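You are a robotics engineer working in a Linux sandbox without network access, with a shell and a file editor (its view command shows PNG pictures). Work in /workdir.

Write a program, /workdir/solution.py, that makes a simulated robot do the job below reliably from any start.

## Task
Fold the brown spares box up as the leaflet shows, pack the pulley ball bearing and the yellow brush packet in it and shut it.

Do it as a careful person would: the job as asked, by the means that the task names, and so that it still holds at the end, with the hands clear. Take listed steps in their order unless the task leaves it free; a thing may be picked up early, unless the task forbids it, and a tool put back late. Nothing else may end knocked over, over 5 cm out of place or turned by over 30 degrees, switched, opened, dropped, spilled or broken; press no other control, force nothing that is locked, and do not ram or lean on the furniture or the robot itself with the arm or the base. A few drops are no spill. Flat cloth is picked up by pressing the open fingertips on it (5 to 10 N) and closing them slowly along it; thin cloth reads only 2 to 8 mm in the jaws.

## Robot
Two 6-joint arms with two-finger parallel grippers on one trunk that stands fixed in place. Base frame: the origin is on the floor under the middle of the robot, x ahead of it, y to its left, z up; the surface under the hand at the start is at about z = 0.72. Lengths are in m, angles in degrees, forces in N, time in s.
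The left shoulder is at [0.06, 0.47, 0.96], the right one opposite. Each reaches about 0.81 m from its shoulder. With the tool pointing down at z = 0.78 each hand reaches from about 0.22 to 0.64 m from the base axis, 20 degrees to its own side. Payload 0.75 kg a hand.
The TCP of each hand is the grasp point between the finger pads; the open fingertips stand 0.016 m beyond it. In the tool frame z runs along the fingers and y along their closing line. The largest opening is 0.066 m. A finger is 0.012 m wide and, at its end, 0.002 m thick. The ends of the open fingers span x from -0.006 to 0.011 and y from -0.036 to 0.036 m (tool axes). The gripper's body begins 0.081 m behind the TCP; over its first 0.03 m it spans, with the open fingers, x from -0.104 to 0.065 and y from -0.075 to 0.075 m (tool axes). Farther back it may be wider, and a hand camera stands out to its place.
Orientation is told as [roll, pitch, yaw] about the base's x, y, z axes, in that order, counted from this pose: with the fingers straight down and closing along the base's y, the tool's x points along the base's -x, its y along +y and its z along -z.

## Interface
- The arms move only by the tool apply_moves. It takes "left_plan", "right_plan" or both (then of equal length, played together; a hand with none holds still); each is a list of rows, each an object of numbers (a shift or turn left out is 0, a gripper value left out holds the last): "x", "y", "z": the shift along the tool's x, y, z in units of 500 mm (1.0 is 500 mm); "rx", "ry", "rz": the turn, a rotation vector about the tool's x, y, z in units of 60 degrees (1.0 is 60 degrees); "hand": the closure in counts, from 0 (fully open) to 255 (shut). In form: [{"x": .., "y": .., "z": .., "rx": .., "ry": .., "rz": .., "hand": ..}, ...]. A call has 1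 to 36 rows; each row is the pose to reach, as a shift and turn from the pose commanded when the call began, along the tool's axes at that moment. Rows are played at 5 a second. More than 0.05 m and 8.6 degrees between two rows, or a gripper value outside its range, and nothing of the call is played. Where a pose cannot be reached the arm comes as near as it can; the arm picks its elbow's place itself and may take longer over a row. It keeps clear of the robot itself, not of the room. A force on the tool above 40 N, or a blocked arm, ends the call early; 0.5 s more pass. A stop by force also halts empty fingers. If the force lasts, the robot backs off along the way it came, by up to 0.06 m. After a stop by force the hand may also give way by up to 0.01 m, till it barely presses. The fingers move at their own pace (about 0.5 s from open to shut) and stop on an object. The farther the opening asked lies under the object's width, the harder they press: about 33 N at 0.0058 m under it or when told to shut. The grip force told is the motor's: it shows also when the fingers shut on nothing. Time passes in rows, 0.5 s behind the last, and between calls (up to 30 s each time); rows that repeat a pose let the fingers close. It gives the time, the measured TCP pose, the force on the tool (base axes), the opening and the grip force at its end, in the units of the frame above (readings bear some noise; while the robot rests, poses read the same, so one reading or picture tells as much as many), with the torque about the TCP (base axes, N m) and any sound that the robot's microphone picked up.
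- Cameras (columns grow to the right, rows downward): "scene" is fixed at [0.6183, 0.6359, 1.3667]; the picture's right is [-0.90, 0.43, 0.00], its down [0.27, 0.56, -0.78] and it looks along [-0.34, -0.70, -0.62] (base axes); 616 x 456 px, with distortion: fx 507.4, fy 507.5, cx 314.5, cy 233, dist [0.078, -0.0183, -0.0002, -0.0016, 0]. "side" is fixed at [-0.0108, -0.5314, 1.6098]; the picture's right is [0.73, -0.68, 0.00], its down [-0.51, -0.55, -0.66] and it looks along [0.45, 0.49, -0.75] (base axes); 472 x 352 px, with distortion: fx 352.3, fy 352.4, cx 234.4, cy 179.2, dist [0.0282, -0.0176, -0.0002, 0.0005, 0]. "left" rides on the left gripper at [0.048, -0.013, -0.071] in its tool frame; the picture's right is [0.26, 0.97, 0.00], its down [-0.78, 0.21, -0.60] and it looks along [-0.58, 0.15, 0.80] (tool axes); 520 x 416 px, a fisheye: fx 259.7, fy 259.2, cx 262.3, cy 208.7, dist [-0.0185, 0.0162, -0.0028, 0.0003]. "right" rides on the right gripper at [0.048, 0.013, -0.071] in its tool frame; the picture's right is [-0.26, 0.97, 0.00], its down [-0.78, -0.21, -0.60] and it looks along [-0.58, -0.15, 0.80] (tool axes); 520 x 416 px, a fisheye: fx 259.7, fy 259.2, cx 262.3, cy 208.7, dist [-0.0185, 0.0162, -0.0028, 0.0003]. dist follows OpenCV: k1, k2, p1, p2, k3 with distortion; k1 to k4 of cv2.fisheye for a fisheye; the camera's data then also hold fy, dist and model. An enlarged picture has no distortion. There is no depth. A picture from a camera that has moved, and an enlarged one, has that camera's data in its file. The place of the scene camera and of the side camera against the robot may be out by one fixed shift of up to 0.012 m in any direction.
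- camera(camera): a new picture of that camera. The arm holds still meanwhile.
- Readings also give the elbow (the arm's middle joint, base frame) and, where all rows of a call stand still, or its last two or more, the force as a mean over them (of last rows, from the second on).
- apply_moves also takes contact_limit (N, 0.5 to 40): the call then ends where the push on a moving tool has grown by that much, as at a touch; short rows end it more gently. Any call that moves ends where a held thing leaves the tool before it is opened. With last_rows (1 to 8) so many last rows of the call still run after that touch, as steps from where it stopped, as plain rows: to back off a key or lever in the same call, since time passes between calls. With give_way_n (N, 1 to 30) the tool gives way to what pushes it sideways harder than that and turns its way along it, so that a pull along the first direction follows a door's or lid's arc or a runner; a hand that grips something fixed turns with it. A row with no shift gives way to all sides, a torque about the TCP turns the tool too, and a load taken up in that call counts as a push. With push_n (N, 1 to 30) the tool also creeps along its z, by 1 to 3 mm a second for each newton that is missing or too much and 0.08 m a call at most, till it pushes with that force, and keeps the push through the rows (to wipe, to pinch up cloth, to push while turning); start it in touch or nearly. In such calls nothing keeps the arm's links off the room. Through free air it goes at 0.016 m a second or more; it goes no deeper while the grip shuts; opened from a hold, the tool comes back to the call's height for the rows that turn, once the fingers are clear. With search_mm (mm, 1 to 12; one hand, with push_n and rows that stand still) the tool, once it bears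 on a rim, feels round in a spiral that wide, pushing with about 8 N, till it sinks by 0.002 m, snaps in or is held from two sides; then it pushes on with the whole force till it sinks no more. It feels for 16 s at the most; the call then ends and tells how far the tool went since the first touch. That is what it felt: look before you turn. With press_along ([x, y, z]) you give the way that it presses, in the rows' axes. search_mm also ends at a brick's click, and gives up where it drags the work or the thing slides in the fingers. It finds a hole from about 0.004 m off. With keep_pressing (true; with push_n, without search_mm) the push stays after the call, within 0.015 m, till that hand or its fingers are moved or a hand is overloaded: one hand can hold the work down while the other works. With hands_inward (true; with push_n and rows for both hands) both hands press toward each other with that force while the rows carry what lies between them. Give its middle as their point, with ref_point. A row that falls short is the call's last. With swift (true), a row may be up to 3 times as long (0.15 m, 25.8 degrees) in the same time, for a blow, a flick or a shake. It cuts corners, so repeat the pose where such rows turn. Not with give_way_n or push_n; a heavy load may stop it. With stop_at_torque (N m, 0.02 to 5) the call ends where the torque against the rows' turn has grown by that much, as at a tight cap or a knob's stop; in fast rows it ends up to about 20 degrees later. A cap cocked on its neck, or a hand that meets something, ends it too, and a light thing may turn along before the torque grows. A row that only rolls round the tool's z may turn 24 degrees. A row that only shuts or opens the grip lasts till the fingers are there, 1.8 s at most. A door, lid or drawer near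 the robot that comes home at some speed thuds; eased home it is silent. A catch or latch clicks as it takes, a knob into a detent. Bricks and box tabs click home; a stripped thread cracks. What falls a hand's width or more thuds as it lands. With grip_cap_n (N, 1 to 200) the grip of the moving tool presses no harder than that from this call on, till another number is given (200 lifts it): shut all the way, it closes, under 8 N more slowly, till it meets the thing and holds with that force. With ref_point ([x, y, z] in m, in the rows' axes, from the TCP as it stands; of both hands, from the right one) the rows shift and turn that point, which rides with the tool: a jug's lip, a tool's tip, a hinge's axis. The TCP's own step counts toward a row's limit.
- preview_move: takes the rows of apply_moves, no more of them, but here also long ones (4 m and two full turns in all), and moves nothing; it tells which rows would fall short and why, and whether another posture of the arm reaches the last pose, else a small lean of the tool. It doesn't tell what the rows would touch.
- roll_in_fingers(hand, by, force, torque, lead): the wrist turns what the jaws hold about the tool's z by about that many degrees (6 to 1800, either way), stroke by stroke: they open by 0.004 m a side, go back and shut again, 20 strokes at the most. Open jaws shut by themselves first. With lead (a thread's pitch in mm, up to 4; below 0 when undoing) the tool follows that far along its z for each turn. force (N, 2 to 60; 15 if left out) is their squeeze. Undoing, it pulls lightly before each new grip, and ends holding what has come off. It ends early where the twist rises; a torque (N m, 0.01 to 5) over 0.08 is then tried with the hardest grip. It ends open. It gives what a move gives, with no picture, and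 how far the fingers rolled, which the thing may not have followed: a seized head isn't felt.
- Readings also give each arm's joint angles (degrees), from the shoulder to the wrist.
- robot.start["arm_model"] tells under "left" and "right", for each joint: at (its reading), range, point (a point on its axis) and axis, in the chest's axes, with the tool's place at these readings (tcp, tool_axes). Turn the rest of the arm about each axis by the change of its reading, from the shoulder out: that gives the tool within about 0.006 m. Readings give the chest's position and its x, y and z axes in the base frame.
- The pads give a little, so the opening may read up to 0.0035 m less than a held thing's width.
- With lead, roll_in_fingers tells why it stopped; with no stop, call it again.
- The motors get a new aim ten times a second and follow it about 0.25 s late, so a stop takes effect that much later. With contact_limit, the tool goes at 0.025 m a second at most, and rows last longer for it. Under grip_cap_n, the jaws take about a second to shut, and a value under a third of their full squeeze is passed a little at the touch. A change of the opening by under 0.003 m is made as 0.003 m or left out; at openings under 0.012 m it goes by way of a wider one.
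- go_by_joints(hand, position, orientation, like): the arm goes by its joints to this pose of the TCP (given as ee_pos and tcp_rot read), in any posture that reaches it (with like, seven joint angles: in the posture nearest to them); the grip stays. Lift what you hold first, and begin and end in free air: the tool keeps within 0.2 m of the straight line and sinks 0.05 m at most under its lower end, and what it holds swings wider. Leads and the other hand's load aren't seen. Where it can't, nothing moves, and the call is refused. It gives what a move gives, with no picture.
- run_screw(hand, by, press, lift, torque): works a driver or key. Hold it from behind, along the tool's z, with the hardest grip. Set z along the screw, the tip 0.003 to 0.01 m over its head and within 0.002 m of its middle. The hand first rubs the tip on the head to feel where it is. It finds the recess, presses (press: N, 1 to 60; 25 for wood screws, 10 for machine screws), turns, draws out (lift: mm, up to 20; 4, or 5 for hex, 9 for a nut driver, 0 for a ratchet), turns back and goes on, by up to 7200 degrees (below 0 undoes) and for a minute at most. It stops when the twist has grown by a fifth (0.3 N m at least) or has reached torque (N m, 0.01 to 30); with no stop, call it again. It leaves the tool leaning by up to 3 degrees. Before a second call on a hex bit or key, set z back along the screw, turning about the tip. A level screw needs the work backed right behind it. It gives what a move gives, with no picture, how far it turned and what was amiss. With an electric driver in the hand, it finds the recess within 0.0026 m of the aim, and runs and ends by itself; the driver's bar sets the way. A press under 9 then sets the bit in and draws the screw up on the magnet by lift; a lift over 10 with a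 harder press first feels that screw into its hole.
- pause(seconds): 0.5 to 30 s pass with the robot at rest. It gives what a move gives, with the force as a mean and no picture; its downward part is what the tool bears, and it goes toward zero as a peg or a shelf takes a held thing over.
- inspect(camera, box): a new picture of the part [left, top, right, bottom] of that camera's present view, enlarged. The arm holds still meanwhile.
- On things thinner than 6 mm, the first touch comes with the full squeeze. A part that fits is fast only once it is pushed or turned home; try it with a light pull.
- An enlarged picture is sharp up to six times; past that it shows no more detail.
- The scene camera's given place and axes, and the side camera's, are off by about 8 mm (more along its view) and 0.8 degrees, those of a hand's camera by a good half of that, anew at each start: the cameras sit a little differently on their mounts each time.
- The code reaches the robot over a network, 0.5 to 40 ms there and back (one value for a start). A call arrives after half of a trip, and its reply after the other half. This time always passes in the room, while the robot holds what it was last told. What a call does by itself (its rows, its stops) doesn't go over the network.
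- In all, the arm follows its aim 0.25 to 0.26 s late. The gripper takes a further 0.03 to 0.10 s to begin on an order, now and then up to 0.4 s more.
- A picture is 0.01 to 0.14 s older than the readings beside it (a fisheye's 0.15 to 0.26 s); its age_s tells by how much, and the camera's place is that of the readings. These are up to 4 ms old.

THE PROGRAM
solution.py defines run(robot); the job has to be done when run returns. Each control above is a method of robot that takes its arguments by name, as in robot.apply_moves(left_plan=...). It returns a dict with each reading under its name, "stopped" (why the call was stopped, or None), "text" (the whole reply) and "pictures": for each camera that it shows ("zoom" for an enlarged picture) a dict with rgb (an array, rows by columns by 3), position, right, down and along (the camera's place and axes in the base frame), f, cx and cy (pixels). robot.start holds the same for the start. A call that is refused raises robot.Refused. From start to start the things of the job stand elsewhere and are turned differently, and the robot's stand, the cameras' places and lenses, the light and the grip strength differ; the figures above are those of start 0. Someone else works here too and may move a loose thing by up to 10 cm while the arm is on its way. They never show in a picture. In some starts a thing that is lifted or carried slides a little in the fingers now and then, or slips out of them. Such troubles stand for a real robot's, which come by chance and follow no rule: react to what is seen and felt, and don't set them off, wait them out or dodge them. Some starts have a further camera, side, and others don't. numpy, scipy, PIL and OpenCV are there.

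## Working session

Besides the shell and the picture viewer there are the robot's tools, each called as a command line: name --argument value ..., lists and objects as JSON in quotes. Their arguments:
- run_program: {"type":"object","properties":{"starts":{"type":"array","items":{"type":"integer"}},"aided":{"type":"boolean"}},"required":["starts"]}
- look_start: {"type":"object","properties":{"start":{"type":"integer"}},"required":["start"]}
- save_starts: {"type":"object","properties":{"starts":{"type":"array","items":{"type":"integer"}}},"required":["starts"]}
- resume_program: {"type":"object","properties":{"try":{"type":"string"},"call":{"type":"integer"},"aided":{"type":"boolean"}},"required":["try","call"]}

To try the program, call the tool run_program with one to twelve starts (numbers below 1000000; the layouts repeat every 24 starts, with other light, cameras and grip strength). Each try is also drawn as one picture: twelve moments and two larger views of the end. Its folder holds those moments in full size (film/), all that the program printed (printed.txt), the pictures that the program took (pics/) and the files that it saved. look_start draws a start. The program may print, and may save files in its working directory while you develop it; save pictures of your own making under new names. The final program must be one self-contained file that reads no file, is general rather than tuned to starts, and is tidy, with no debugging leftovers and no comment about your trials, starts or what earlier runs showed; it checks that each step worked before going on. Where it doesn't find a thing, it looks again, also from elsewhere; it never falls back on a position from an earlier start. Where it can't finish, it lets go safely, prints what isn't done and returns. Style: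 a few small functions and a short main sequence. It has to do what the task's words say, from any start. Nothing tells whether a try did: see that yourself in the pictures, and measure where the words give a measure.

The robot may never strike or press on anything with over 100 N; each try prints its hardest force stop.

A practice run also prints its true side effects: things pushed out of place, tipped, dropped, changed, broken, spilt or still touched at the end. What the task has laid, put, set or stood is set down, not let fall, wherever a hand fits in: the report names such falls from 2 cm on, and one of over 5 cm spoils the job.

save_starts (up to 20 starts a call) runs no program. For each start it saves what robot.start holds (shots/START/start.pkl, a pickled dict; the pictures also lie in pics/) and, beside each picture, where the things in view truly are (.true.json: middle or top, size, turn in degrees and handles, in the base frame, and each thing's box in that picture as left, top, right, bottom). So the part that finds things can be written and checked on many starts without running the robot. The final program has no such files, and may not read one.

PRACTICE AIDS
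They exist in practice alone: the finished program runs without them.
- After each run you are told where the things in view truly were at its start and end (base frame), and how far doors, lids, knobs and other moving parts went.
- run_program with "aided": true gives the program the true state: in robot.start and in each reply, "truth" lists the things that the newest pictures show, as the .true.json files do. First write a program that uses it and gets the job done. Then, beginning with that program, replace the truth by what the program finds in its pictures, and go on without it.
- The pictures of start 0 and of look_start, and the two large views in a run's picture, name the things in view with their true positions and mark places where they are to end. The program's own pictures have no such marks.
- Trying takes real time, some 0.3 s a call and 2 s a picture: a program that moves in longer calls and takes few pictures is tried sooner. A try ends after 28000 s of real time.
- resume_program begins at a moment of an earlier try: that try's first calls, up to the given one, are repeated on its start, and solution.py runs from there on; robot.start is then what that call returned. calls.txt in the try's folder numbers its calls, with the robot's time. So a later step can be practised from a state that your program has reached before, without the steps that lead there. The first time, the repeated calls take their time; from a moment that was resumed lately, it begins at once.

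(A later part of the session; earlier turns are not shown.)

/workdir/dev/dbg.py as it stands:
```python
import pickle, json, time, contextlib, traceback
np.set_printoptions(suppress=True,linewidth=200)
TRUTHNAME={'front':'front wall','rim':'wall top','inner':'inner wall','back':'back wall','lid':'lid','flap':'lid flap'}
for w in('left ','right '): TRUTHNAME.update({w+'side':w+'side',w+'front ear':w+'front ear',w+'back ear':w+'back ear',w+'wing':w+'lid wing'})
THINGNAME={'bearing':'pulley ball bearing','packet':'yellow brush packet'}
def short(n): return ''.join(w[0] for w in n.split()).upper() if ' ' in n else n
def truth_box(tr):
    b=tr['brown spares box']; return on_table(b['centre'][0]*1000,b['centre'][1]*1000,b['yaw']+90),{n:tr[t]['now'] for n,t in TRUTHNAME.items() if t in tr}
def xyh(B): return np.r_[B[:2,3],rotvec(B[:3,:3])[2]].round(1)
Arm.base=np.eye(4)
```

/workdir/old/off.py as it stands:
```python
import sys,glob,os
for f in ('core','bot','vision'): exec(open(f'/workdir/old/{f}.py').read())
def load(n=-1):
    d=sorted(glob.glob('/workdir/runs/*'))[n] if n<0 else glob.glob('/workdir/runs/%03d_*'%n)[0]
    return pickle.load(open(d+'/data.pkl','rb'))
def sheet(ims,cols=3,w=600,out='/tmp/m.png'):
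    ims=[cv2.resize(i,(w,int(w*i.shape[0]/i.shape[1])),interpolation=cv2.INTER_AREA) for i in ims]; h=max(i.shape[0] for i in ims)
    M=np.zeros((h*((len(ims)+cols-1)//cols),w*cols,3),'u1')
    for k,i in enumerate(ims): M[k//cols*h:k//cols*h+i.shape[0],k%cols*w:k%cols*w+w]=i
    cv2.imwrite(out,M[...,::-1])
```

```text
truly, at the end (base frame, m): brown spares box middle [0.308, -0.01, 0.721], turned -14.0 degrees; pulley ball bearing middle [0.287, 0.015, 0.734], turned -10.0 degrees; brown spares box inside top [0.308, -0.008, 0.723], turned -14.0 degrees; yellow brush packet middle [0.34, -0.021, 0.734], turned 83.0 degrees; brown spares box right front ear middle [0.349, -0.08, 0.741], turned to 89.5 degrees (shut 90.0, open 0.0); brown spares box wall top middle [0.294, -0.066, 0.761], turned to 84.6 degrees (shut 90.0, open 0.0); brown spares box front wall middle [0.293, -0.07, 0.741], turned to 89.2 degrees (shut 90.0, open 0.0); brown spares box inner wall middle [0.295, -0.063, 0.742], turned to 94.3 degrees (shut 90.0, open 0.0); leaflet middle [0.675, -0.416, 0.853], turned -85.0 degrees; brown spares box lid flap middle [0.296, -0.058, 0.743], turned to 85.1 degrees (shut 90.0, open 0.0); brown spares box back wall middle [0.323, 0.051, 0.741], turned to 86.9 degrees (shut 90.0, open 0.0); brown spares box left back ear middle [0.264, 0.061, 0.741], turned to 89.4 degrees (shut 90.0, open 0.0); brown spares box right side middle [0.387, -0.03, 0.741], turned to 90.1 degrees (shut 90.0, open 0.0); brown spares box left front ear middle [0.238, -0.052, 0.741], turned to 89.5 degrees (shut 90.0, open 0.0); brown spares box right lid wing middle [0.383, -0.023, 0.745], turned to 94.6 degrees (shut 90.0, open 0.0); brown spares box lid middle [0.31, -0.003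, 0.759], turned to 94.2 degrees (shut 90.0, open 0.0)
truly, parts that move: brown spares box right front ear turns from 90 (shut) to 0 (open) degrees: -0 at the start, -44.4 to 151.9 on the way, 89.5 at the end; brown spares box right side turns from 90 (shut) to 0 (open) degrees: 0 at the start, -0.1 to 150.3 on the way, 90.1 at the end; brown spares box front wall turns from 90 (shut) to 0 (open) degrees: -0 at the start, -0.3 to 90.8 on the way, 89.2 at the end; brown spares box left back ear turns from 90 (shut) to 0 (open) degrees: 0 at the start, -28.8 to 150.1 on the way, 89.4 at the end; brown spares box wall top turns from 90 (shut) to 0 (open) degrees: -0 at the start, -0 to 97.2 on the way, 84.6 at the end; brown spares box inner wall turns from 90 (shut) to 0 (open) degrees: 0 at the start, 0 to 111.1 on the way, 94.3 at the end; brown spares box left side turns from 90 (shut) to 0 (open) degrees: 0 at the start, 0 to 146.7 on the way, 89.2 at the end; brown spares box right back ear turns from 90 (shut) to 0 (open) degrees: 0 at the start, -44.3 to 150.9 on the way, 89.3 at the end
The box is folded, packed and shut.

start 107: the program ran to its end; ended at 1226 s after 599 calls; force stops 0; side effects: none; picture: runs/078_start107/film.png
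truly, at the start (base frame, m): brown spares box middle [0.367, -0.107, 0.721], turned -69.0 degrees; pulley ball bearing middle [0.392, 0.202, 0.731], turned -75.0 degrees; brown spares box inside top [0.368, -0.107, 0.723], turned -69.0 degrees; yellow brush packet middle [0.401, -0.275, 0.731], turned 11.0 degrees; brown spares box right front ear middle [0.325, -0.231, 0.721], turned to -0.0 degrees (shut 90.0, open 0.0); brown spares box right side middle [0.403, -0.202, 0.721], turned to 0.0 degrees (shut 90.0, open 0.0); brown spares box right back ear middle [0.478, -0.173, 0.721], turned to 0.0 degrees (shut 90.0, open 0.0); brown spares box front wall middle [0.291, -0.136, 0.721], turned to -0.0 degrees (shut 90.0, open 0.0); brown spares box wall top middle [0.269, -0.144, 0.721], turned to -0.0 degrees (shut 90.0, open 0.0); brown spares box inner wall middle [0.248, -0.152, 0.721], turned to 0.0 degrees (shut 90.0, open 0.0); brown spares box left side middle [0.331, -0.013, 0.721], turned to 0.0 degrees (shut 90.0, open 0.0); brown spares box back wall middle [0.443, -0.079, 0.721], turned to -0.0 degrees (shut 90.0, open 0.0); brown spares box left front ear middle [0.254, -0.042, 0.721], turned to -0.0 degrees (shut 90.0, open 0.0); brown spares box right lid wing middle [0.549, -0.136, 0.721], turned to 0.0 degrees (shut 90.0, open 0.0); brown spares box left back ear middle [0.406, 0.016, 0.721], turned to 0.0 degrees (shut 90.0, open 0.0); leaflet middle [0.64, -0.423, 0.853], turned -93.0 degrees
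truly, at the end (base frame, m): brown spares box middle [0.306, -0.007, 0.721], turned -12.0 degrees; pulley ball bearing middle [0.283, 0.018, 0.734], turned 15.0 degrees; brown spares box inside top [0.307, -0.005, 0.723], turned -12.0 degrees; leaflet middle [0.64, -0.423, 0.853], turned -93.0 degrees; brown spares box right front ear middle [0.351, -0.076, 0.741], turned to 89.5 degrees (shut 90.0, open 0.0); brown spares box wall top middle [0.294, -0.064, 0.761], turned to 84.6 degrees (shut 90.0, open 0.0); brown spares box front wall middle [0.294, -0.067, 0.741], turned to 89.2 degrees (shut 90.0, open 0.0); brown spares box lid flap middle [0.296, -0.056, 0.747], turned to 86.6 degrees (shut 90.0, open 0.0); brown spares box inner wall middle [0.295, -0.06, 0.742], turned to 94.3 degrees (shut 90.0, open 0.0); brown spares box back wall middle [0.319, 0.055, 0.741], turned to 86.6 degrees (shut 90.0, open 0.0); brown spares box left back ear middle [0.26, 0.063, 0.741], turned to 89.2 degrees (shut 90.0, open 0.0); brown spares box left front ear middle [0.238, -0.052, 0.741], turned to 89.5 degrees (shut 90.0, open 0.0); brown spares box right side middle [0.386, -0.024, 0.741], turned to 89.5 degrees (shut 90.0, open 0.0); brown spares box right lid wing middle [0.382, -0.018, 0.747], turned to 91.2 degrees (shut 90.0, open 0.0); brown spares box lid middle [0.308, 0.0, 0.761], turned to 92.5 degrees (shut 90.0, open 0.0); brown spares box left lid wing middle [0.233, 0.014, 0.747], turned to 92.7 degrees (shut 90.0, open 0.0)
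truly, parts that move: brown spares box right front ear turns from 90 (shut) to 0 (open) degrees: -0 at the start, -27.9 to 150.4 on the way, 89.5 at the end; brown spares box right side turns from 90 (shut) to 0 (open) degrees: 0 at the start, -0.1 to 146.4 on the way, 89.5 at the end; brown spares box right back ear turns from 90 (shut) to 0 (open) degrees: 0 at the start, -27.9 to 150.9 on the way, 89.2 at the end; brown spares box front wall turns from 90 (shut) to 0 (open) degrees: -0 at the start, -0.2 to 91.3 on the way, 89.2 at the end; brown spares box wall top turns from 90 (shut) to 0 (open) degrees: -0 at the start, -0 to 108 on the way, 84.6 at the end; brown spares box inner wall turns from 90 (shut) to 0 (open) degrees: 0 at the start, -1.6 to 110.9 on the way, 94.3 at the end; brown spares box left side turns from 90 (shut) to 0 (open) degrees: 0 at the start, -0.1 to 144.8 on the way, 88.8 at the end; brown spares box back wall turns from 90 (shut) to 0 (open) degrees: -0 at the start, -0.2 to 90.8 on the way, 86.6 at the end
The box is folded, packed and shut.
```

```bash
cd /workdir && cat src/g_lid.py && cat src/i_main.py
```

```text
# ---------------------------------------------------------------- the lid
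# Points are (outwards, up) from the crease between floor and back wall.

BACKING = 3, 27      # where a finger backs the upright back wall


def on_lid(back, lid, along, out):
    return np.add(arc(WALL, back), arc(along, back + lid)) + arc(out, back + lid - 90) + (0, HALF)


def on_flap(lid, flap, along, out):
    return on_lid(90, lid, LID, 0) + arc(along, 90 + lid + flap) + arc(out, lid + flap)


def hold_tray(job, left_goal, opening):
    """Bring the left hand to a pose, and hold the tray down by its right side with the other."""
    hands = job.hands
    grasp = job.box @ fingertip_at(np.array([-30, -82, 27]), leaning(180, 40, 90))
    job.arrive({hands.right: up(grasp, 50), hands.left: left_goal}, (30, opening))
    pinch(hands, hands.right, grasp)
    hands.move(hands.right, grasp, -12 * Z, least=3)


def release_tray(hands):
    grasp = hands.right.goal
    hands.move(hands.right, grasp, least=2)
    hands.grip(hands.right, 24)
    hands.move(hands.right, grasp @ pose(-60 * Z), step=10)


def raise_lid(job, _):
    """Pinch the flap and lift the lid by it, pulling outwards so that it is the back wall's crease that gives."""
    hands, frame = job.hands, job.box @ pose([61.5, 0, 0])
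    back, lid, flap = (job.angles.get(name, 0) for name in ("back", "lid", "flap"))

    def holding(back, lid, slope, depth=16):
        x, z = on_lid(back, lid, LID, 0) + arc(depth, slope := min(slope, 104))
        return frame @ fingertip_at(np.array([x, 0, z]), leaning(0, 90 - slope, 0))

    slope = back + lid + max(flap, 48)
    hold_tray(job, holding(back, lid, slope, 70), 26)
    pinch(hands, hands.left, holding(back, lid, slope))
    path = [(b, max(0, b / 2 - 20), max(slope, 50 + b), np.interp(b, (40, 70), (3, 0)))
            for b in np.r_[np.arange(back + lid, 80, 8), 80, 80]] + [(60, 15, 104, 0), (42, 10, 104, 0)]
    hands.play({hands.left: [row for b, l, s, pull in path for row in hands.left.line(
        holding(b, l, s), frame[:3, :3] @ np.insert(arc(pull, b), 1, 0), step=8, least=3)]})
    check_pinch(hands.left)
    hands.grip(hands.left, 40)
    hands.move(hands.left, holding(42, 10, 104, 70), step=10)
    release_tray(hands)
    job.angles.update(back=40, lid=10)


def claw_lid(job, frame):
    """Push the lid over with the left hand's upper finger till its lower one backs the upright back wall.

    The right hand holds the tray, then stops it from sliding on. Gives the frame of the box as it was felt."""
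    def clear_of_table(back, lid, out):
        along = next((s for s in range(56, 112, 4) if on_lid(back, lid, s, out)[1] > 56), 112)
        return on_lid(back, lid, along, out)

    hands, back, lid = job.hands, job.angles["back"], job.angles["lid"]
    stroke = Stroke(hands, hands.left, frame, 0, 40, WIDE, outer=False)
    hold_tray(job, stroke.at(*on_lid(back, lid, 150, 30)), WIDE)
    stroke.go(on_lid(back, lid, 110, 30), clear_of_table(back, lid, 15), step=12)
    for back, lid in (back + 4, lid + 2), (max(66, back + 8), min(lid + 6, 42)), (82, min(lid + 10, 42)), (90, 34):
        stroke.go((*clear_of_table(back, lid, 3.5), *arc(3, back + lid + 85)), step=6)
    stroke.go(clear_of_table(90, 38, 3.5), least=3)
    release_tray(hands)
    stop = pressing_pose(job.box, (-74, 0), heading(job.box) + 205, 40)
    hands.right.jaws = 0
    hands.move(hands.right, [up(stop, 60) @ pose(-40 * Z), stop @ pose(-30 * Z)])
    press(hands, {hands.right: stop}, 12)
    stroke.go((*on_lid(90, 50, 56, 3.5), -2, -1), step=6)
    backer = claw(hands, frame, 60)
    backer.go((*BACKING, -4, -1), (*BACKING, -8, -1), (*BACKING, -8, -1), least=4)
    frame = frame @ pose((backer.tip()[0] - BACKING[0]) * X)
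    claw(hands, frame, 57).go(BACKING, least=3)
    hands.move(hands.right, [stop, stop @ pose(-60 * Z)], least=2)
    return frame


def claw(hands, frame, lid):
    """The left hand's lower finger, with the hand tilted so that the upper one keeps the lid at an angle."""
    c, s = arc(1, lid)
    return Stroke(hands, hands.left, frame, 0, np.degrees(np.arccos((3 * c - 13.6 * s - 2.5) / WIDE)) - lid, WIDE)


def claw_height(hands):
    return apply(hands.left.pose, FINGERTIP - WIDE / 2 * Y)[2] - TABLE


def tuck_flap(job, frame):
    """Squeeze the springy flap towards the clawing left hand and lead it down behind the front wall."""
    hands, flap = job.hands, np.clip(job.angles["flap"], 40, 75)
    left, right = hands.left, hands.right
    hook, extra = Stroke(hands, right, frame, 0, -35, 0), 0
    hands.move(right, [hook.at(-185, 70), hook.at(-170, 125), hook.at(*on_flap(57, flap, 24, 25))])
    hands.play({right: hook.line(*on_flap(57, flap, 21, 4), step=6), left: claw(hands, frame, 57).line(*BACKING)})
    stages = (57, flap + 12), (57, max(76, flap + 15)), (58, 93), (59, 109), (65, 109), (70, 109), (74.5, 109)
    for lid, flap in stages:
        point, backer = on_flap(lid, flap, 21, 4), claw(hands, frame, lid)
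        for _ in range(3):
            fx, fz = arc((flap - 30) / 11 / np.sin(np.radians(flap)) + extra, lid - 90)
            hands.play({right: hook.line(*point, fx, fz, least=4), left: backer.line(*BACKING, -fx, least=4)})
            short = point[0] - BACKING[0] - (hook.tip() - backer.tip())[0]
            extra = np.clip(extra + np.clip(short / 4, -1.5, 1.5), -3.5, 3)
            if abs(short) < 1.5:
                break
    for lid, force in (80, 6), (82, 8), (84, 10):
        hands.play({left: claw(hands, frame, lid).line(*BACKING, -fx, -force, least=5)})
        if claw_height(hands) < 53:
            break
    else:
        raise Trouble("the flap has not gone in behind the front wall")
    hands.play({right: right.line([hook.at(*point + (-4, 2)), hook.at(*point + (-30, 30))], least=3),
                left: claw(hands, frame, 80).line(*BACKING, -1, -5, least=4)})


def shut_lid(job, _):
    """Close the lid with the left hand, tuck its flap in with the right one, and press it flush."""
    hands, frame = job.hands, job.box @ pose([61.5, 0, 0])
    if job.angles["back"] + job.angles["lid"] > 155:      # only ajar
        presser = claw(hands, frame, 76)
        job.arrive({hands.left: presser.at(15, 80)}, [WIDE])
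        presser.go((10, 35), BACKING, step=5)
    else:
        frame = claw_lid(job, frame)
        job.angles.update(back=51, lid=42, flap=53)      # what it springs back to, should the flap not go in
        tuck_flap(job, frame)
    for lid, force in ((84, 6), (87, 7), (89, 8), (91, 10), (93, 13)):
        presser = claw(hands, frame, lid)
        hands.play({hands.left: presser.line(*BACKING, -1, -force, least=4)})
        job.flush = claw_height(hands) < WALL + 5.5
        if job.flush:
            break
    hands.wait(3)
    hands.move(hands.left, hands.left.goal, least=3)
    hands.play({hands.left: presser.line(9, 35, step=3) + presser.line(12, 90)})
    job.angles.update(back=88, lid=92, flap=86)


# ---------------------------------------------------------------- the job

def is_folded(job, name):
    return job.angles.get(name, 0) > {"flap": 39, "left wing": 89, "right wing": 89}.get(name, 76)


def is_bent(job, name):
    return job.angles.get(name, 0) > 22 and edge_height(job, name) > 45


def is_rolled(job, _):
    return job.locked


def is_raised(job, _):
    return job.angles.get("back", 0) > 26 and job.angles["back"] + job.angles["lid"] > 31


def is_shut(job, _):
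    back, lid = job.angles["back"], job.angles["lid"]
    return back > 79 and abs(back + lid - 180) < (20 if job.flush else 6)


# place: where the box stands for the step; creases: those that the step may move
Step = namedtuple("Step", "what place act done subject creases", defaults=[()])
SIDES_PLACE, EARS_PLACE, FRONT_PLACE = on_table(320, 10, 0), on_table(385, 0, 90), on_table(330, 15, 90)
FLAP_PLACE, WINGS_PLACE, LID_PLACE = on_table(335, -25, 85), on_table(275, 80, -12), on_table(315, 0, 80)
STEPS = [
    *[Step(f"set the {thing.name} aside", None, set_aside, is_aside, thing) for thing in (BEARING, PACKET)],
    *[Step(f"fold up the {s} side", SIDES_PLACE, fold_panel, is_folded, f"{s} side", (f"{s} side",))
      for s in ("left", "right")],
    *[Step(f"fold in the {s} {end} ear", place, fold_ear, is_folded, f"{s} {end} ear", (f"{s} {end} ear",))
      for s, place in (("left", EARS_PLACE), ("right", FRONT_PLACE)) for end in ("front", "back")],
    Step("fold up the front wall", FRONT_PLACE, fold_panel, is_bent, "front", ("front", "rim", "inner")),
    Step("roll the inner wall in", FRONT_PLACE, roll_wall, is_rolled, "inner", ("front", "rim", "inner")),
    Step("fold up the flap", FLAP_PLACE, fold_panel, is_folded, "flap", ("flap",)),
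    *[Step(f"fold up the {s} wing", WINGS_PLACE, fold_panel, is_folded, f"{s} wing", (f"{s} wing",))
      for s in ("right", "left")],
    *[Step(f"pack the {thing.name}", WINGS_PLACE, pack, is_packed, thing) for thing in (BEARING, PACKET)],
    Step("raise the lid", LID_PLACE, raise_lid, is_raised, "lid", ("back", "lid")),
    Step("shut the lid", LID_PLACE, shut_lid, is_shut, "lid", ("back", "lid"))]


def tried(job, action):
    """Whether an action ran to its end; if not, the hands have backed off."""
    try:
        action()
        return True
    except (Trouble, job.hands.robot.Refused) as trouble:
        print("Trouble:", trouble)
        job.hands.back_off()
        return False


def accomplish(job, step):
    """Do a step and look at what came of it, again if need be; tells whether it is done."""
    def act():
        if step.place is not None:
            bring_box(job, step.place)
        step.act(job, step.subject)

    def check():
        if step.place is not None:
            job.look(step.creases)
        if isinstance(step.subject, Thing):
            job.find(step.subject)

    for _ in range(9):
        if step.done(job, step.subject):
            return True
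        tried(job, act)
        if not (tried(job, check) or tried(job, check)):
            return False
    return step.done(job, step.subject)


def run(robot):
    job, todo = Job(robot), list(STEPS)
    if tried(job, job.survey) or tried(job, job.survey):
        while todo and accomplish(job, todo[0]):
            del todo[0]
    tried(job, lambda: job.arrive({}))
    print("Not done: " + ", ".join(step.what for step in todo) if todo else "The box is folded, packed and shut.")
```

View /workdir/runs/078_start96/film.png

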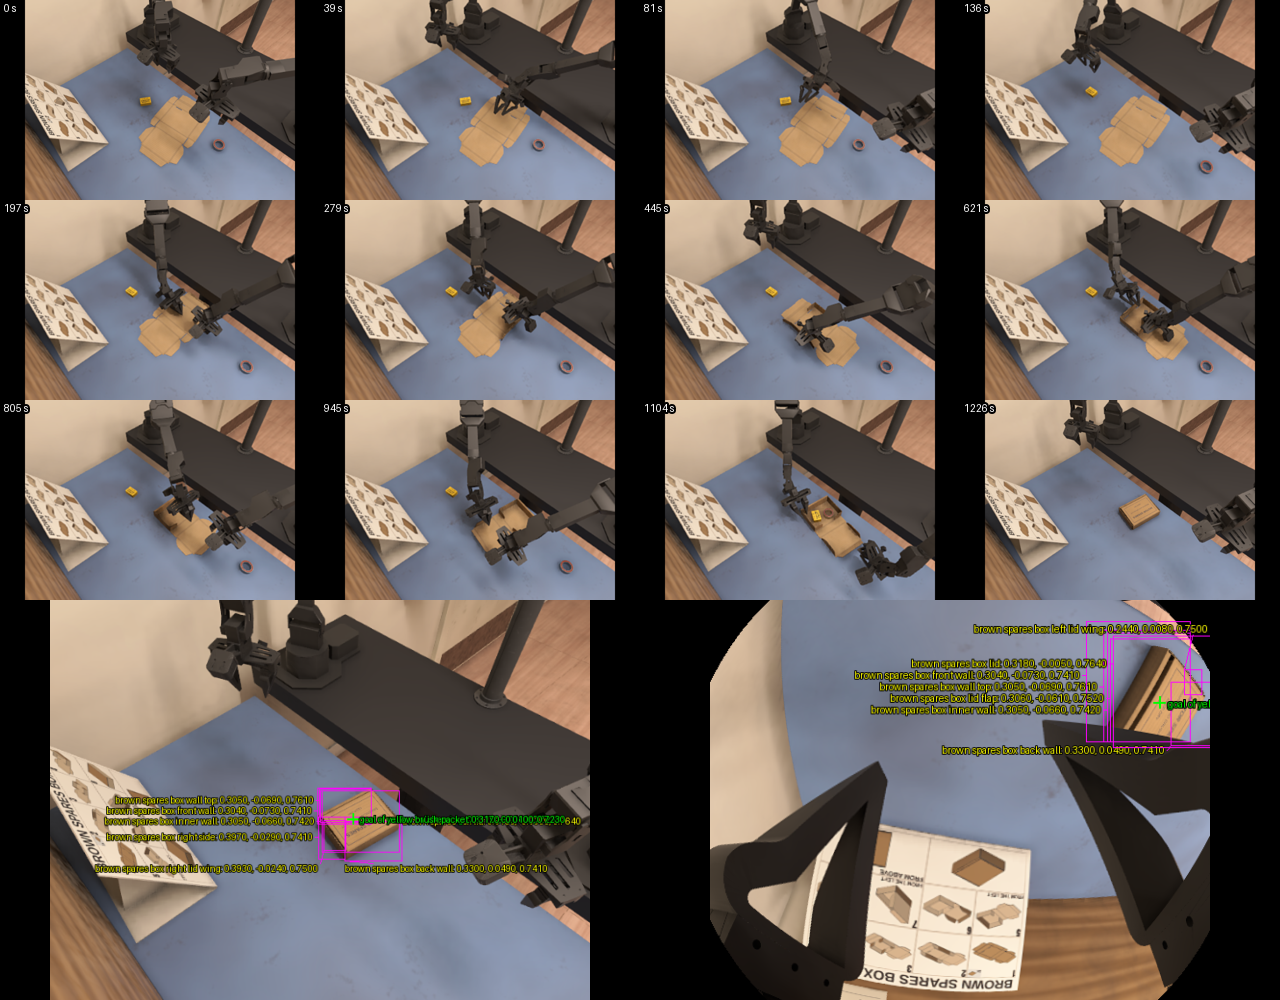

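```bash
cd /workdir && cat dev/rt.py | head -60; cat dev/harness.py; ls runs/076_start94; tail -30 runs/076_start94/log.txt
```

```text
exec(open('/workdir/dev/off.py').read())
import io,re
d=load(sys.argv[4] if len(sys.argv)>4 else -1); f=io.StringIO()
with contextlib.redirect_stdout(f): globals()[sys.argv[1]+'trace'](d,int(sys.argv[2]),int(sys.argv[3]))
print(re.sub(r' +',' ',f.getvalue()).replace('[ ','['))
class Spy:
    """wraps the robot: keeps truth, pictures and a call count"""
    def __init__(s,robot):
        s.r=robot; s.start=robot.start; s.Refused=robot.Refused; s.truth={}; s.pics=[]; s.n=0; s.log=[]; s.job=None; s.marks={}; s.note(robot.start,'start',{})
    def note(s,r,name,kw):
        for t in r.get('truth',[]): s.truth[t['name'].replace('brown spares box ','')]=t
        s.last=r if 'left_ee_pos' in r else s.last
        e=dict({k:v for k,v in r.items() if k not in('pictures','truth','text','arm_model')},call=name,n=s.n)
        if s.job: e['goal']={a.name:(a.goal,np.array(a.force),a.offset) for a in s.job.hands.arms}
        if s.truth: e['truth']=(xyh(truth_box(s.truth)[0]),truth_box(s.truth)[1],s.truth['brown spares box']['tilt'])
        s.log.append(e)
        for k in('heard','stopped'):
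            if r.get(k): print('  * call',s.n,k,r[k][11:75] if k=='stopped' else r[k])
        for k in r:
            if 'short' in k: print('  * call',s.n,k,r[k])
    def __getattr__(s,name):
        def call(**kw):
            r=getattr(s.r,name)(**kw); s.n+=1; s.note(r,name,kw); return r
        return call
    def mark(s,name):
        j=s.job; st={k:v for k,v in j.__dict__.items() if k not in('hands','things','top','room')}
        s.marks[name]=pickle.dumps(dict(arms=[a.__dict__ for a in j.hands.arms],truth=s.truth,n=s.n,job=st,things={t.name:T for t,T in j.things.items()}))
def _wrap(cls,name,after):
    f=getattr(cls,name)
    def g(self,*a,**k):
        r=f(self,*a,**k); after(self,r,*a,**k); return r
    setattr(cls,name,g)
_ROBOT=None; _LAST={}
def _picture(h,p,arm): _ROBOT.pics.append(dict(p,rgb=cv2.imencode('.png',p['rgb'])[1],arm=arm.name,n=_ROBOT.n,truth=dict(_ROBOT.truth)))
def _look(j,r,changed=()):
    tr=_ROBOT.truth; ta=truth_box(tr)[1] if tr else {}
    show=[n for n in j.angles if n in changed or abs(j.angles[n]-ta.get(n,j.angles[n]))>4]
    print('  #%d look'%_ROBOT.n,xyh(j.box),('off %s'%(xyh(j.box)-xyh(truth_box(tr)[0])).round(1) if tr else ''),'pur %.2f'%_LAST['purity'],' '.join('%s=%.0f'%(short(n),j.angles[n])+('(%.0f)'%ta[n] if n in ta else '') for n in show))
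def _spot(j,ok,thing,pics):
    t=_ROBOT.truth.get(THINGNAME[thing.name]); T=j.things.get(thing)
    print('  #%d spot'%_ROBOT.n,thing.name,'%.2f'%max(thing.sight(p,j.top&seen_steeply(p))[0] for p in pics),xyh(T) if ok else 'NO',('off %s %.0f'%((T[:2,3]-np.array(t['centre'][:2])*1000).round(1),(heading(T)-t['yaw']+90)%180-90 if thing is PACKET else 0) if ok and t else ''))
def _survey(j,r):
    print('  #%d survey'%_ROBOT.n,xyh(j.box),('off %s'%(xyh(j.box)-xyh(truth_box(_ROBOT.truth)[0])).round(1) if _ROBOT.truth else ''),'misfit',np.round(_LAST['misfit'],1))
_wrap(Hands,'picture',_picture); _wrap(Job,'look',_look); _wrap(Job,'spot',_spot); _wrap(Job,'survey',_survey)
_purity,_calibrate,_accomplish,_run,_init=purity,calibrate,accomplish,run,Job.__init__
import builtins
def print(*a,**k): builtins.print(*[str(x)[:60] if a[0] in('Trouble:','While backing off:') else x for x in a],**k)
def purity(*a): _LAST['purity']=_purity(*a); return _LAST['purity']
def calibrate(*a): r=_calibrate(*a); _LAST['misfit']=r[1]; return r
def _jinit(j,robot): _init(j,robot); robot.job=j
Job.__init__=_jinit
def accomplish(job,step):
    k=[s.what for s in STEPS].index(step.what)
    if k>LAST: return False
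    _ROBOT.mark(k); print('STEP',k,step.what,'call',_ROBOT.n,'t=%.0f'%_ROBOT.last['clock']); sys.stdout.flush()
    return _accomplish(job,step)
def resumed(spy,run,k):
    import glob
    d=pickle.load(open(glob.glob('/workdir/runs/%s*'%run)[0]+'/data.pkl','rb')); m=pickle.loads(d['marks'][k])
    h=Hands.__new__(Hands); h.robot=spy; h.arms=[]; h.clicks=2*(k!='end' and k>9)
    for a in m['arms']: arm=Arm.__new__(Arm); arm.__dict__.update(a); h.arms.append(arm)
    h.left,h.right=h.arms; j=spy.job=Job.__new__(Job); j.bends={}; j.flush=False; j.__dict__.update({a:b for a,b in m['job'].items() if a!='locked'}); j.hands=h; j.top,j.room=d['maps']
    j.things={t:m['things'][t.name] for t in(BEARING,PACKET)}; spy.n=m['n']; spy.truth={**m['truth'],**spy.truth} if spy.truth else {}
    return j
import sys
def run(robot):
    global _ROBOT
    with open('log.txt','w') as f, contextlib.redirect_stdout(f):
        spy=_ROBOT=Spy(robot); t0=time.time()
        try:
            if RESUME:
                j=resumed(spy,*RESUME)
                if 'experiment' in globals(): experiment(j)
                else:
                    for st in STEPS[RESUME[1]:]:
                        if not accomplish(j,st): print('Not done',st.what); break
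                    j.arrive({})
            else: _run(spy)
        except Exception: traceback.print_exc(file=f)
        print('calls',spy.n,'sim',round(spy.last['clock']),'real',round(time.time()-t0),'cpu',round(time.process_time()),time.strftime('%H:%M:%S'))
        if spy.truth: print('END',' '.join('%s=%.0f'%(short(n),a) for n,a in truth_box(spy.truth)[1].items()))
        if spy.job: spy.mark('end'); pickle.dump(dict(log=spy.log,pics=spy.pics,marks=spy.marks,maps=(spy.job.top,spy.job.room)),open('data.pkl','wb'))
calls.txt
data.pkl
film
film.png
log.txt
pics
printed.txt
solution.py
  * call 338 heard click, click
  #348 look [339.5  16.8  91. ] off [3.5 0.8 0. ] pur 0.99 front=88(89) rim=80(80) inner=99(99)
STEP 10 fold up the flap call 348 t=723
  #360 look [336.  -22.5  84.7] off [ 3.  -0.5 -0.3] pur 0.99 
  #378 look [336.6 -21.6  84.7] off [ 3.6  0.4 -0.3] pur 0.99 flap=8(7)
  #396 look [336.9 -20.8  84.8] off [ 2.9  0.2 -0.2] pur 0.99 flap=33(34)
  #409 look [337.  -20.8  84.9] off [ 3.   0.2 -0.1] pur 0.99 flap=46(48)
STEP 11 fold up the right wing call 409 t=828
  #421 look [277.9  79.6 -12.2] off [ 3.9  0.6 -0.2] pur 0.99 
  #440 look [277.5  77.7 -12.2] off [ 3.5  0.7 -0.2] pur 0.99 RW=27(28)
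  #454 look [277.8  77.9 -12.4] off [ 3.8  0.9 -0.4] pur 0.99 RW=94(94)
STEP 12 fold up the left wing call 454 t=929
  #472 look [278.7  79.2 -12.3] off [ 3.7  1.2 -0.3] pur 0.99 LW=36(36)
  #486 look [278.9  79.6 -12.4] off [ 2.9  0.6 -0.4] pur 0.99 LW=97(95)
STEP 13 pack the bearing call 486 t=994
  #489 spot bearing 1.91 [290. 375.   0.] off [1. 1.] 0
  #501 look [277.   84.7 -12.6] off [3.  0.7 0.4] pur 0.99 
  #504 spot bearing 2.25 [293.3 110.7   0. ] off [4.3 0.7] 0
STEP 14 pack the packet call 504 t=1026
  #507 spot packet 1.09 [ 485.  -252.7  -46. ] off [4.  0.3] 1
  #519 look [275.2  82.8 -12.7] off [3.2 0.8 0.3] pur 0.98 
  #522 spot packet 1.18 [277.3  54.  -46. ] off [5.3 0. ] -2
STEP 15 raise the lid call 522 t=1062
  #534 look [316.7   0.6  78.6] off [ 3.7  0.6 -0.4] pur 0.99 
  #553 look [315.5  -0.6  75.2] off [3.5 2.4 0.2] pur 0.99 back=38(36) lid=-2(0)
STEP 16 shut the lid call 553 t=1130
  #602 look [312.2 -12.   75.3] off [3.2 1.  0.3] pur 0.99 back=86(87) lid=90(93)
The box is folded, packed and shut.
calls 603 sim 1216 real 1309 cpu 38 01:47:25
END front=89 rim=82 inner=97 back=87 lid=93 flap=86 LS=89 LFE=90 LBE=89 LW=94 RS=90 RFE=90 RBE=89 RW=93
```

```bash
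cd /workdir && cat src/e_job.py && sed -n 1,110p src/f_card.py
```

```text
# ---------------------------------------------------------------- what is known of the job

Thing = namedtuple("Thing", "name sight width grips slot")     # grips: turns of the hand that can hold it
BEARING = Thing("bearing", sight_bearing, 52, range(0, 360, 45), (16, 38))
PACKET = Thing("packet", sight_packet, 38, (0, 180), (-2, -33))
CLEARLY = 0.55
ROLLED = {"front": 89, "rim": 81, "inner": 98}
CALIBRATION_VIEWS = np.array([[47, 23, 111, 59, 20, -99], [58, 57, 45, -28, 64, -103], [44, 54, 49, 49, 87, 9],
                              [40, 20, 106, 22, 76, 30], [43, 23, 114, 69, 32, 91], [62, 55, 45, -26, 78, 124],
                              [67, 31, 97, -67, 45, 16]], float)
LOOKOUTS = [(280 if y % 140 else 430, y) for y in range(-420, 421, 70)]


class Job:
    """The hands, the table, and what was last seen of the box and of the things to pack."""

    def __init__(self, robot):
        self.hands = Hands(robot)
        self.top = self.room = self.box = None
        self.angles, self.bends, self.things = {}, {}, {}
        self.flush = False       # the lid was felt to be down

    @property
    def locked(self):
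        """Whether the inner wall's tabs were heard to click in."""
        return self.hands.clicks > 0

    def arrive(self, goals, jaws=()):
        """Swing the hands over the box and down to their goals; a hand with no goal goes to rest."""
        hands, height = self.hands, max(135, self.height() + 55)
        ends = {arm: arm.posture(goals[arm]) if arm in goals else PARK for arm in hands.arms}
        if any(q is None for q in ends.values()):
            raise Trouble("a hand cannot reach its place")
        for arm in hands.arms:
            if arm.unsure:
                hands.jump(arm, arm.raised(arm.goal_q, height))
        hands.play({arm: arm.swing(arm.raised(arm.goal_q, height)) for arm in hands.arms})
        for arm, opening in zip(goals, jaws):
            arm.jaws = opening
        inward = {arm: arm.side * (arm.goal - arm.forward(q))[1, 3] for arm, q in ends.items()}
        waits = {arm: 6 * [arm.sent] * bool(inward[hands.other(arm)] < min(inward[arm], -30)) for arm in ends}
        hands.play({arm: waits[arm] + arm.swing(arm.raised(q, height)) + arm.swing(q) for arm, q in ends.items()})

    def height(self):
        return blank_shape(np.eye(4), self.angles)[..., 2].max()

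    def easiest(self, options):
        """Of options (arm, poses, ...), the one that its arm runs through with most to spare."""
        margins = [arm.ease(poses, self.room) for arm, poses, *_ in options]
        if max(margins) < -3:
            raise Trouble("no hand can get there")
        return options[int(np.argmax(margins))]

    def view(self, spots, height=190):
        """Pictures from above spots of the table, given per arm."""
        height = max(height, self.height() + 60)
        self.arrive({arm: pose([x, y, TABLE + height], DOWN) for arm, (x, y) in spots.items()}, (WIDE, WIDE))
        return [sorted_out(self.hands.picture(arm)) for arm in spots]

    def survey(self):
        """Look at the flat blank from many sides: this calibrates the arms and maps the table."""
        hands, raw = self.hands, []
        for arm in hands.arms:
            hands.jump(arm, PARK)
            arm.jaws = WIDE
        for arm in hands.arms:
            for q in CALIBRATION_VIEWS:
                hands.play({arm: arm.swing(q)})
                raw.append(hands.picture(arm))
            hands.play({arm: arm.swing(PARK)})
        box = calibrate_on_blank(hands.arms, raw)
        for arm in hands.arms:
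            arm.reset(arm.sent)
        pictures = [sorted_out(p) for p in raw]
        self.box, self.top = box, table_top(pictures)
        standing = sum(1 * p["white"] - p["table"] for p in pictures) > 0
        self.room = distance_to(binary_opening(standing & self.top & (filled(blank_shape(box, {})) == 0), iterations=6))
        for thing in (BEARING, PACKET):
            self.spot(thing, pictures) or self.find(thing)

    def look(self, changed=()):
        """See where the box is and how its creases stand; the changed ones may have any angle."""
        known = ROLLED if self.locked else {}
        changed = [name for name in changed if name not in known]
        angles = {**dict.fromkeys(changed, 0), **self.angles, **known}
        x, y = np.clip(blank_shape(self.box, angles).mean((0, 1))[:2], (300, -60), (385, 75))
        for back, spread, height, purity_needed in ((10, 115, 190, 0.95), (40, 170, 250, 0.9)):
            pictures = self.view({arm: (x - back, y + arm.side * spread) for arm in self.hands.arms}, height)
            if seen := see_box(pictures, self.top, self.box, angles, changed, purity_needed):
                self.box, self.angles = seen
                return
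        raise Trouble("the box is not to be seen")

    def spot(self, thing, pictures):
        """Note where a thing lies, if one of the pictures shows it clearly."""
        clarity, T = max((thing.sight(p, self.top & seen_steeply(p)) for p in pictures), key=lambda sight: sight[0])
        if clarity > CLEARLY:
            before = heading(self.things.get(thing, T))
            self.things[thing] = on_table(*T[:2, 3], before + (heading(T) - before + 90) % 180 - 90)
        return clarity > CLEARLY

    def find(self, thing):
        """Look for a thing where it should be, then ever farther from there."""
        expected = self.things.get(thing, self.box)[:2, 3] - (15, 0)
        for x, y in [expected] + sorted(LOOKOUTS, key=lambda spot: np.linalg.norm(spot - expected)):
            arm = self.hands.left if y > 0 else self.hands.right
            if self.spot(thing, self.view({arm: (np.clip(x, 270, 430), y)})):
                return
        raise Trouble(f"the {thing.name} is not to be seen")


def calibrate_on_blank(arms, raw):
    """Calibrate the arms from pictures of the flat blank, and give its pose; each round brings in more pictures."""
    for _ in range(3):
        pictures = [sorted_out(p) for p in raw]
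        views, shots = views_of("card", pictures, table_top(pictures)), []
        box = search(lambda T: blank_shape(T, {}), views, 300, range(0, 360, 30))
        for picture, view in zip(pictures, views):
            seeming = match_box([view], box, {})[0]
            [edges] = fit_edges([picture], seeming, {}, camera_doubt=(12, 4), reaches=(16, 10, 6, 3))[2]
            if len(edges[0]) > 40 and purity(blank_shape(seeming, {}), [view]) > 0.85:
                shots.append((picture, edges))
        while shots:
            box, misfits = calibrate(arms, shots, box)
            if max(misfits) < 1.5:
                break
            del shots[np.argmax(misfits)]
    if any(sum(p["arm"] is arm for p, _ in shots) < 4 for arm in arms):
        raise Trouble("the flat blank is not to be seen")
    return box


# ---------------------------------------------------------------- handling the card

# crease: (u, v, outward heading); width: from there to the free edge; hold: (u, v, lean) of the other hand;
# bend: how far it is bent so that it springs back to rest; dwell: seconds for the crease to set
Fold = namedtuple("Fold", "worker spin lean crease width hold bend dwell rest")
FOLDS = {"left side": Fold("left", 0, 40, (0, 81.5, 90), 39.1, (0, 0, 40), 144, 8, 87),
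         "right side": Fold("right", 180, 40, (0, -81.5, -90), 39.1, (0, 0, 40), 144, 8, 87),
         "front": Fold("right", 180, 40, (-61.5, 0, 180), 82.5, (10, 0, 40), 97, 3, 36),
         "flap": Fold("left", 0, 25, (213.5, 5, 0), 31, (124, -25, 28), 100, 0, 49),
         "left wing": Fold("left", 0, 25, (168, 77, 90), 31.6, (160, -20, 32), 154, 8, 97),
         "right wing": Fold("right", 0, 25, (168, -77, -90), 31.6, (160, 40, 30), 154, 8, 97)}
WALL = 39.1
LID = 112.9
EAR_BEND = 150
# rolling the inner wall: the hand's lean and opening, the backing fingertip's place and the force that it exerts
ROLL = ((15, 32, 70, 75), (48, 32, 58, 26), (58, 32, 36, 22, -1, 0), (58, 32, 17, 24, -4, 0), (58, 32, 7, 25, -4, 0),
        (46, 34, 7, 22, -3, -3), (36, 31, 5, 18, -2, -6), (24, 24, 3, 17, -1, -3), (10, 18, 2, 21), (0, 14, 2, 24))
STRADDLE = (0, 36, 12, 65), (0, 36, 12, 24), (0, 14, 2, 24)       # for a wall that is rolled but not locked


def pressing_pose(box, point, towards, lean):
    """Shut fingertips on flat card at a point of the box, the hand leaning towards a heading."""
    height = 2.5 + 7 * np.sin(np.radians(lean))
    return fingertip_at(apply(box, [*point, height]), leaning(towards, lean, 90))


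def press(hands, poses, force):
    hands.play({arm: arm.line(up(T, 8)) + arm.line(T, step=3) + arm.line(T, -force * Z, least=3)
                for arm, T in poses.items()})


def let_go(hands, *arms):
    hands.play({arm: arm.line(T := arm.goal, least=2) + arm.line(up(T, 6), step=3) + arm.line(up(T, 50))
                for arm in arms})


def pinch(hands, arm, grasp):
    """Go down over upright card and shut the fingers on it."""
    hands.move(arm, grasp, step=10)
    hands.grip(arm, 0)
    check_pinch(arm)


def check_pinch(arm):
    if not 0.6 < arm.opening < 6:
        raise Trouble(f"the {arm.name} hand has no hold of the card")


class Stroke:
    """One fingertip moving in the upright plane across a crease: x outwards from the crease, z up."""

    def __init__(self, hands, arm, frame, spin, lean, opening, outer=True):
        self.hands, self.arm, self.frame, self.lean, self.opening = hands, arm, frame, lean, opening
        self.R, self.finger = leaning(0, lean, spin), 1 if (spin == 0) == outer else -1

    def at(self, x, z):
        return self.frame @ fingertip_at(np.array([x, 0, z]), self.R, self.finger, self.opening)

    def tip(self):
        return apply(inv(self.frame) @ self.arm.pose, FINGERTIP + self.finger * self.opening / 2 * Y)[::2]

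    def line(self, x, z, fx=0, fz=0, **pace):
        return self.arm.line(self.at(x, z), self.frame[:3, :3] @ [fx, 0, fz], **pace)

    def go(self, *steps, **pace):
        """Each step is (x, z) or (x, z, force along x, force along z); a pressing other hand braces against it."""
        holder = self.hands.other(self.arm)
        commands = {self.arm: [], holder: []}
        for step in steps:
            commands[self.arm] += (rows := self.line(*step, **pace))
            brace = holder.force[2] * Z - self.arm.force * (0.5, 0.5, 0) * (holder.force[2] < 0)
            commands[holder] += holder.line(holder.goal, brace, least=len(rows))
        self.hands.play(commands)

    def rub_up(self, width, radius, end):
        """Press on the cut edge of card that lies on the table and take it up along an arc to the angle end.

        Its crease then keeps enough of a bend for a finger to get under it."""
        self.go((width + 5, 10))
        self.go((width + 4, 0), (width + 4, 0, 0, -4), step=3, least=2)
        table = self.tip()[1]
        self.go((width, table, -8, -3), (width, table + 1, -8, 0), least=4)
        pivot, lift = (self.tip()[0] - radius, table), 0
        for angle in np.arange(6, end + 10, 6.2):
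            aim = np.add(arc(radius, angle), pivot)
            push = min(8 / np.cos(np.radians(angle)), 10 if angle < 45 else 8.5)
            self.go((*aim, *np.add(arc(-push, angle), arc(lift, angle + 90))), least=3)
            x, z = self.tip() - pivot
            if np.hypot(x, z) < radius - 5 or np.degrees(np.arctan2(z, x)) > end:
                break
            lift += np.clip((0.7 if angle < 45 else 0.15) * np.dot(aim - self.tip(), arc(1, angle + 90)), -2, 2)
        here = self.tip()
        self.go(here + (0, 1), here + arc(10, angle) + (0, 2), (width + 12, here[1] + 8), least=2)

    def push_over(self, width, radius, end, dwell):
        """From behind a panel's raised edge, bend it to the angle end and keep it there while the crease sets."""
        def behind(angle):
            reach = np.interp(angle, (10, 45), (width, radius))
            x, z = np.subtract(arc(reach, angle), arc(9, max(90 - self.lean, angle))) + arc(HALF, angle - 90)
            return x, max(z + HALF, 6 if angle < 90 else 0)

        angles = np.linspace(800 / width, end, int(end * width / 250))
        self.go((width + 3, 6), step=5)
        self.go(*[(*behind(a), *np.add(arc(min(4, 180 / radius), a + 90), arc(-3 * (a < 55), a))) for a in angles])
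        self.hands.wait(dwell)
        self.go(*[behind(a) for a in angles[::-2] if a > 30], (width + 10, 25), (width + 20, 70))


def edge_height(job, name):
    """How high the free edge of a panel stands; the front wall ends in the inner wall."""
```

```bash
cd /workdir && cat dev/off.py | head -70; ls runs | tail -60 | tr '\n' ' '
```

```text
import sys,glob,os,pickle,json,time
for f in sorted(glob.glob('/workdir/src/*.py'))+['/workdir/dev/dbg.py']: exec(compile(open(f).read(),f,'exec'))
def rundir(n=-1): return sorted(glob.glob('/workdir/runs/*'))[n] if isinstance(n,int) else glob.glob('/workdir/runs/%s'%n)[0]
def load(n=-1):
    """data of a run, with its arms (d['arms']) and usable pictures"""
    d=pickle.load(open(rundir(n)+'/data.pkl','rb')); d['marks']={k:pickle.loads(m) for k,m in d['marks'].items()}; d['arms']={}
    for a in d['marks']['end']['arms']: arm=d['arms'][a['name']]=Arm.__new__(Arm); arm.__dict__.update(a)
    for p in d['pics']: p['rgb']=cv2.imdecode(p['rgb'],1); p['arm']=d['arms'][p['arm']]
    return d
def start(s): return pickle.load(open(f'/workdir/shots/{s}/start.pkl','rb'))
def sheet(ims,cols=3,w=600,out='/tmp/m.png'):
    ims=[cv2.resize(i,(w,int(w*i.shape[0]/i.shape[1])),interpolation=cv2.INTER_AREA if i.shape[1]>w else cv2.INTER_CUBIC) for i in ims]; h=max(i.shape[0] for i in ims)
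    M=np.zeros((h*((len(ims)+cols-1)//cols),w*cols,3),'u1')
    for k,i in enumerate(ims): M[k//cols*h:k//cols*h+i.shape[0],k%cols*w:k%cols*w+w]=i
    cv2.imwrite(out,M[...,::-1])
def overlay(p,box,ang,k=2):
    im=cv2.resize(p['rgb'],None,fx=k,fy=k,interpolation=cv2.INTER_CUBIC); F=box@panel_frames(ang)
    for u in project(p,p['arm'].eye(p['readings']),placed(F[OWNER],SPOTS)): cv2.circle(im,tuple(((u+.5)*k).astype(int).clip(-9999,9999).tolist()),1,(255,255,255),-1)
    return im
def trace(d,first,last,names='lr',keys=()):
    """fingertip middle (actual, goal) in the true box frame per call"""
    for e in d['log']:
        if first<=e['n']<=last and 'left_opening' in e:
            B=on_table(*e['truth'][0]) if 'truth' in e else np.eye(4); out=[]
            for a in d['arms'].values():
                if a.name[0] in names: a.read(e); out+=[a.name[0],apply(inv(B)@a.pose,FINGERTIP).round().astype(int),apply(inv(B)@e['goal'][a.name][0],FINGERTIP).round().astype(int),'F',(B[:3,:3].T@e[a.name+'_force']).round().astype(int),'op%.0f'%a.opening]
            print(e['n'],*out,*([e['truth'][0].round().astype(int),'tilt',e['truth'][2],[round(e['truth'][1][k]) for k in keys]] if 'truth' in e else []))
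def rubs(d,name,first,last):
    """polar tip of the outer finger about the true crease"""
    f=FOLDS[name]; a=d['arms'][f.worker]; out=[]
    keys=[name] if name!='front' else ['front','rim','inner']
    for e in d['log']:
        if first<=e['n']<=last and 'left_opening' in e and 'truth' in e:
            a.read(e); F=on_table(*e['truth'][0])@pose([*f.crease[:2],0],rot(Z,f.crease[2]))
            t=apply(inv(F)@a.pose,FINGERTIP+(1 if f.spin==0 else -1)*a.opening/2*Y); fo=F[:3,:3].T@e[a.name+'_force']
            out.append('%d:(%.0f,%.1f)F%.0f,%.0f|%s'%(e['n'],t[0],t[2],fo[0],fo[2],'/'.join('%.0f'%e['truth'][1][k] for k in keys)))
    print(name,' '.join(out))
def lidtrace(d,first,last):
    """fingertips about the true back crease: left upper, left lower, right middle; and the flap's root and edge"""
    L,R=d['arms']['left'],d['arms']['right']
    for e in d['log']:
        if first<=e['n']<=last and 'left_opening' in e:
            L.read(e); R.read(e); F=on_table(*e['truth'][0])@pose([61.5,0,0]); a=e['truth'][1]; b,l,f=a['back'],a['lid'],a['flap']
            t=lambda T,k,o: apply(inv(F)@T,FINGERTIP+k*o/2*Y)[::2].round().astype(int)
            root=on_lid(b,l,LID,0)
            print(e['n'],'Lup',t(L.pose,-1,L.opening),'Llo',t(L.pose,1,L.opening),t(e['goal']['left'][0],1,L.opening),'F',(F[:3,:3].T@e['left_force'])[::2].round().astype(int),'R',t(R.pose,0,0),t(e['goal']['right'][0],0,0),'F',(F[:3,:3].T@e['right_force'])[::2].round().astype(int),'| %.0f %.0f %.0f'%(b,l,f),root.round().astype(int),(root+arc(31,b+l+f)).round().astype(int),e['truth'][0].round().astype(int),'t',e['truth'][2])
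def rolltrace(d,first,last):
    R=d['arms']['right']
    for e in d['log']:
        if first<=e['n']<=last and 'left_opening' in e:
            R.read(e); F=on_table(*e['truth'][0])@pose([-61.5,0,0],rot(Z,180)); a=e['truth'][1]; f,r,i=a['front'],a['rim'],a['inner']
            t=lambda T,k: apply(inv(F)@T,FINGERTIP+k*R.opening/2*Y)[::2].round().astype(int); c=np.add(arc(39.1,f),(0,1.5)); h=c+arc(6.8,f+r)
            print(e['n'],'lead',t(R.pose,1),t(e['goal']['right'][0],1),'trail',t(R.pose,-1),'F',(F[:3,:3].T@e['right_force'])[::2].round().astype(int),'op%.0f'%R.opening,'| %.0f %.0f %.0f ear %.0f'%(f,r,i,a['left front ear']),'hinge',h.round().astype(int),'edge',(h+arc(36.6,f+r+i)).round().astype(int),e['truth'][0].round().astype(int),'t',e['truth'][2],e.get('heard') or '')
066_start39 066_start40 066_start41 066_start45 067_start26 068_start26 069_start26 070_start42 070_start44 070_start46 070_start47 070_start48 070_start49 070_start51 070_start52 070_start54 070_start57 070_start65 070_start69 071_start26 072_start26 073_start26 074_start26 075_start50 075_start53 075_start55 075_start56 075_start58 075_start59 075_start60 075_start61 075_start63 075_start66 075_start67 075_start70 076_start62 076_start64 076_start68 076_start74 076_start75 076_start76 076_start80 076_start84 076_start85 076_start87 076_start90 076_start94 077_start76 078_start100 078_start101 078_start102 078_start103 078_start104 078_start105 078_start106 078_start107 078_start96 078_start97 078_start98 078_start99 
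```

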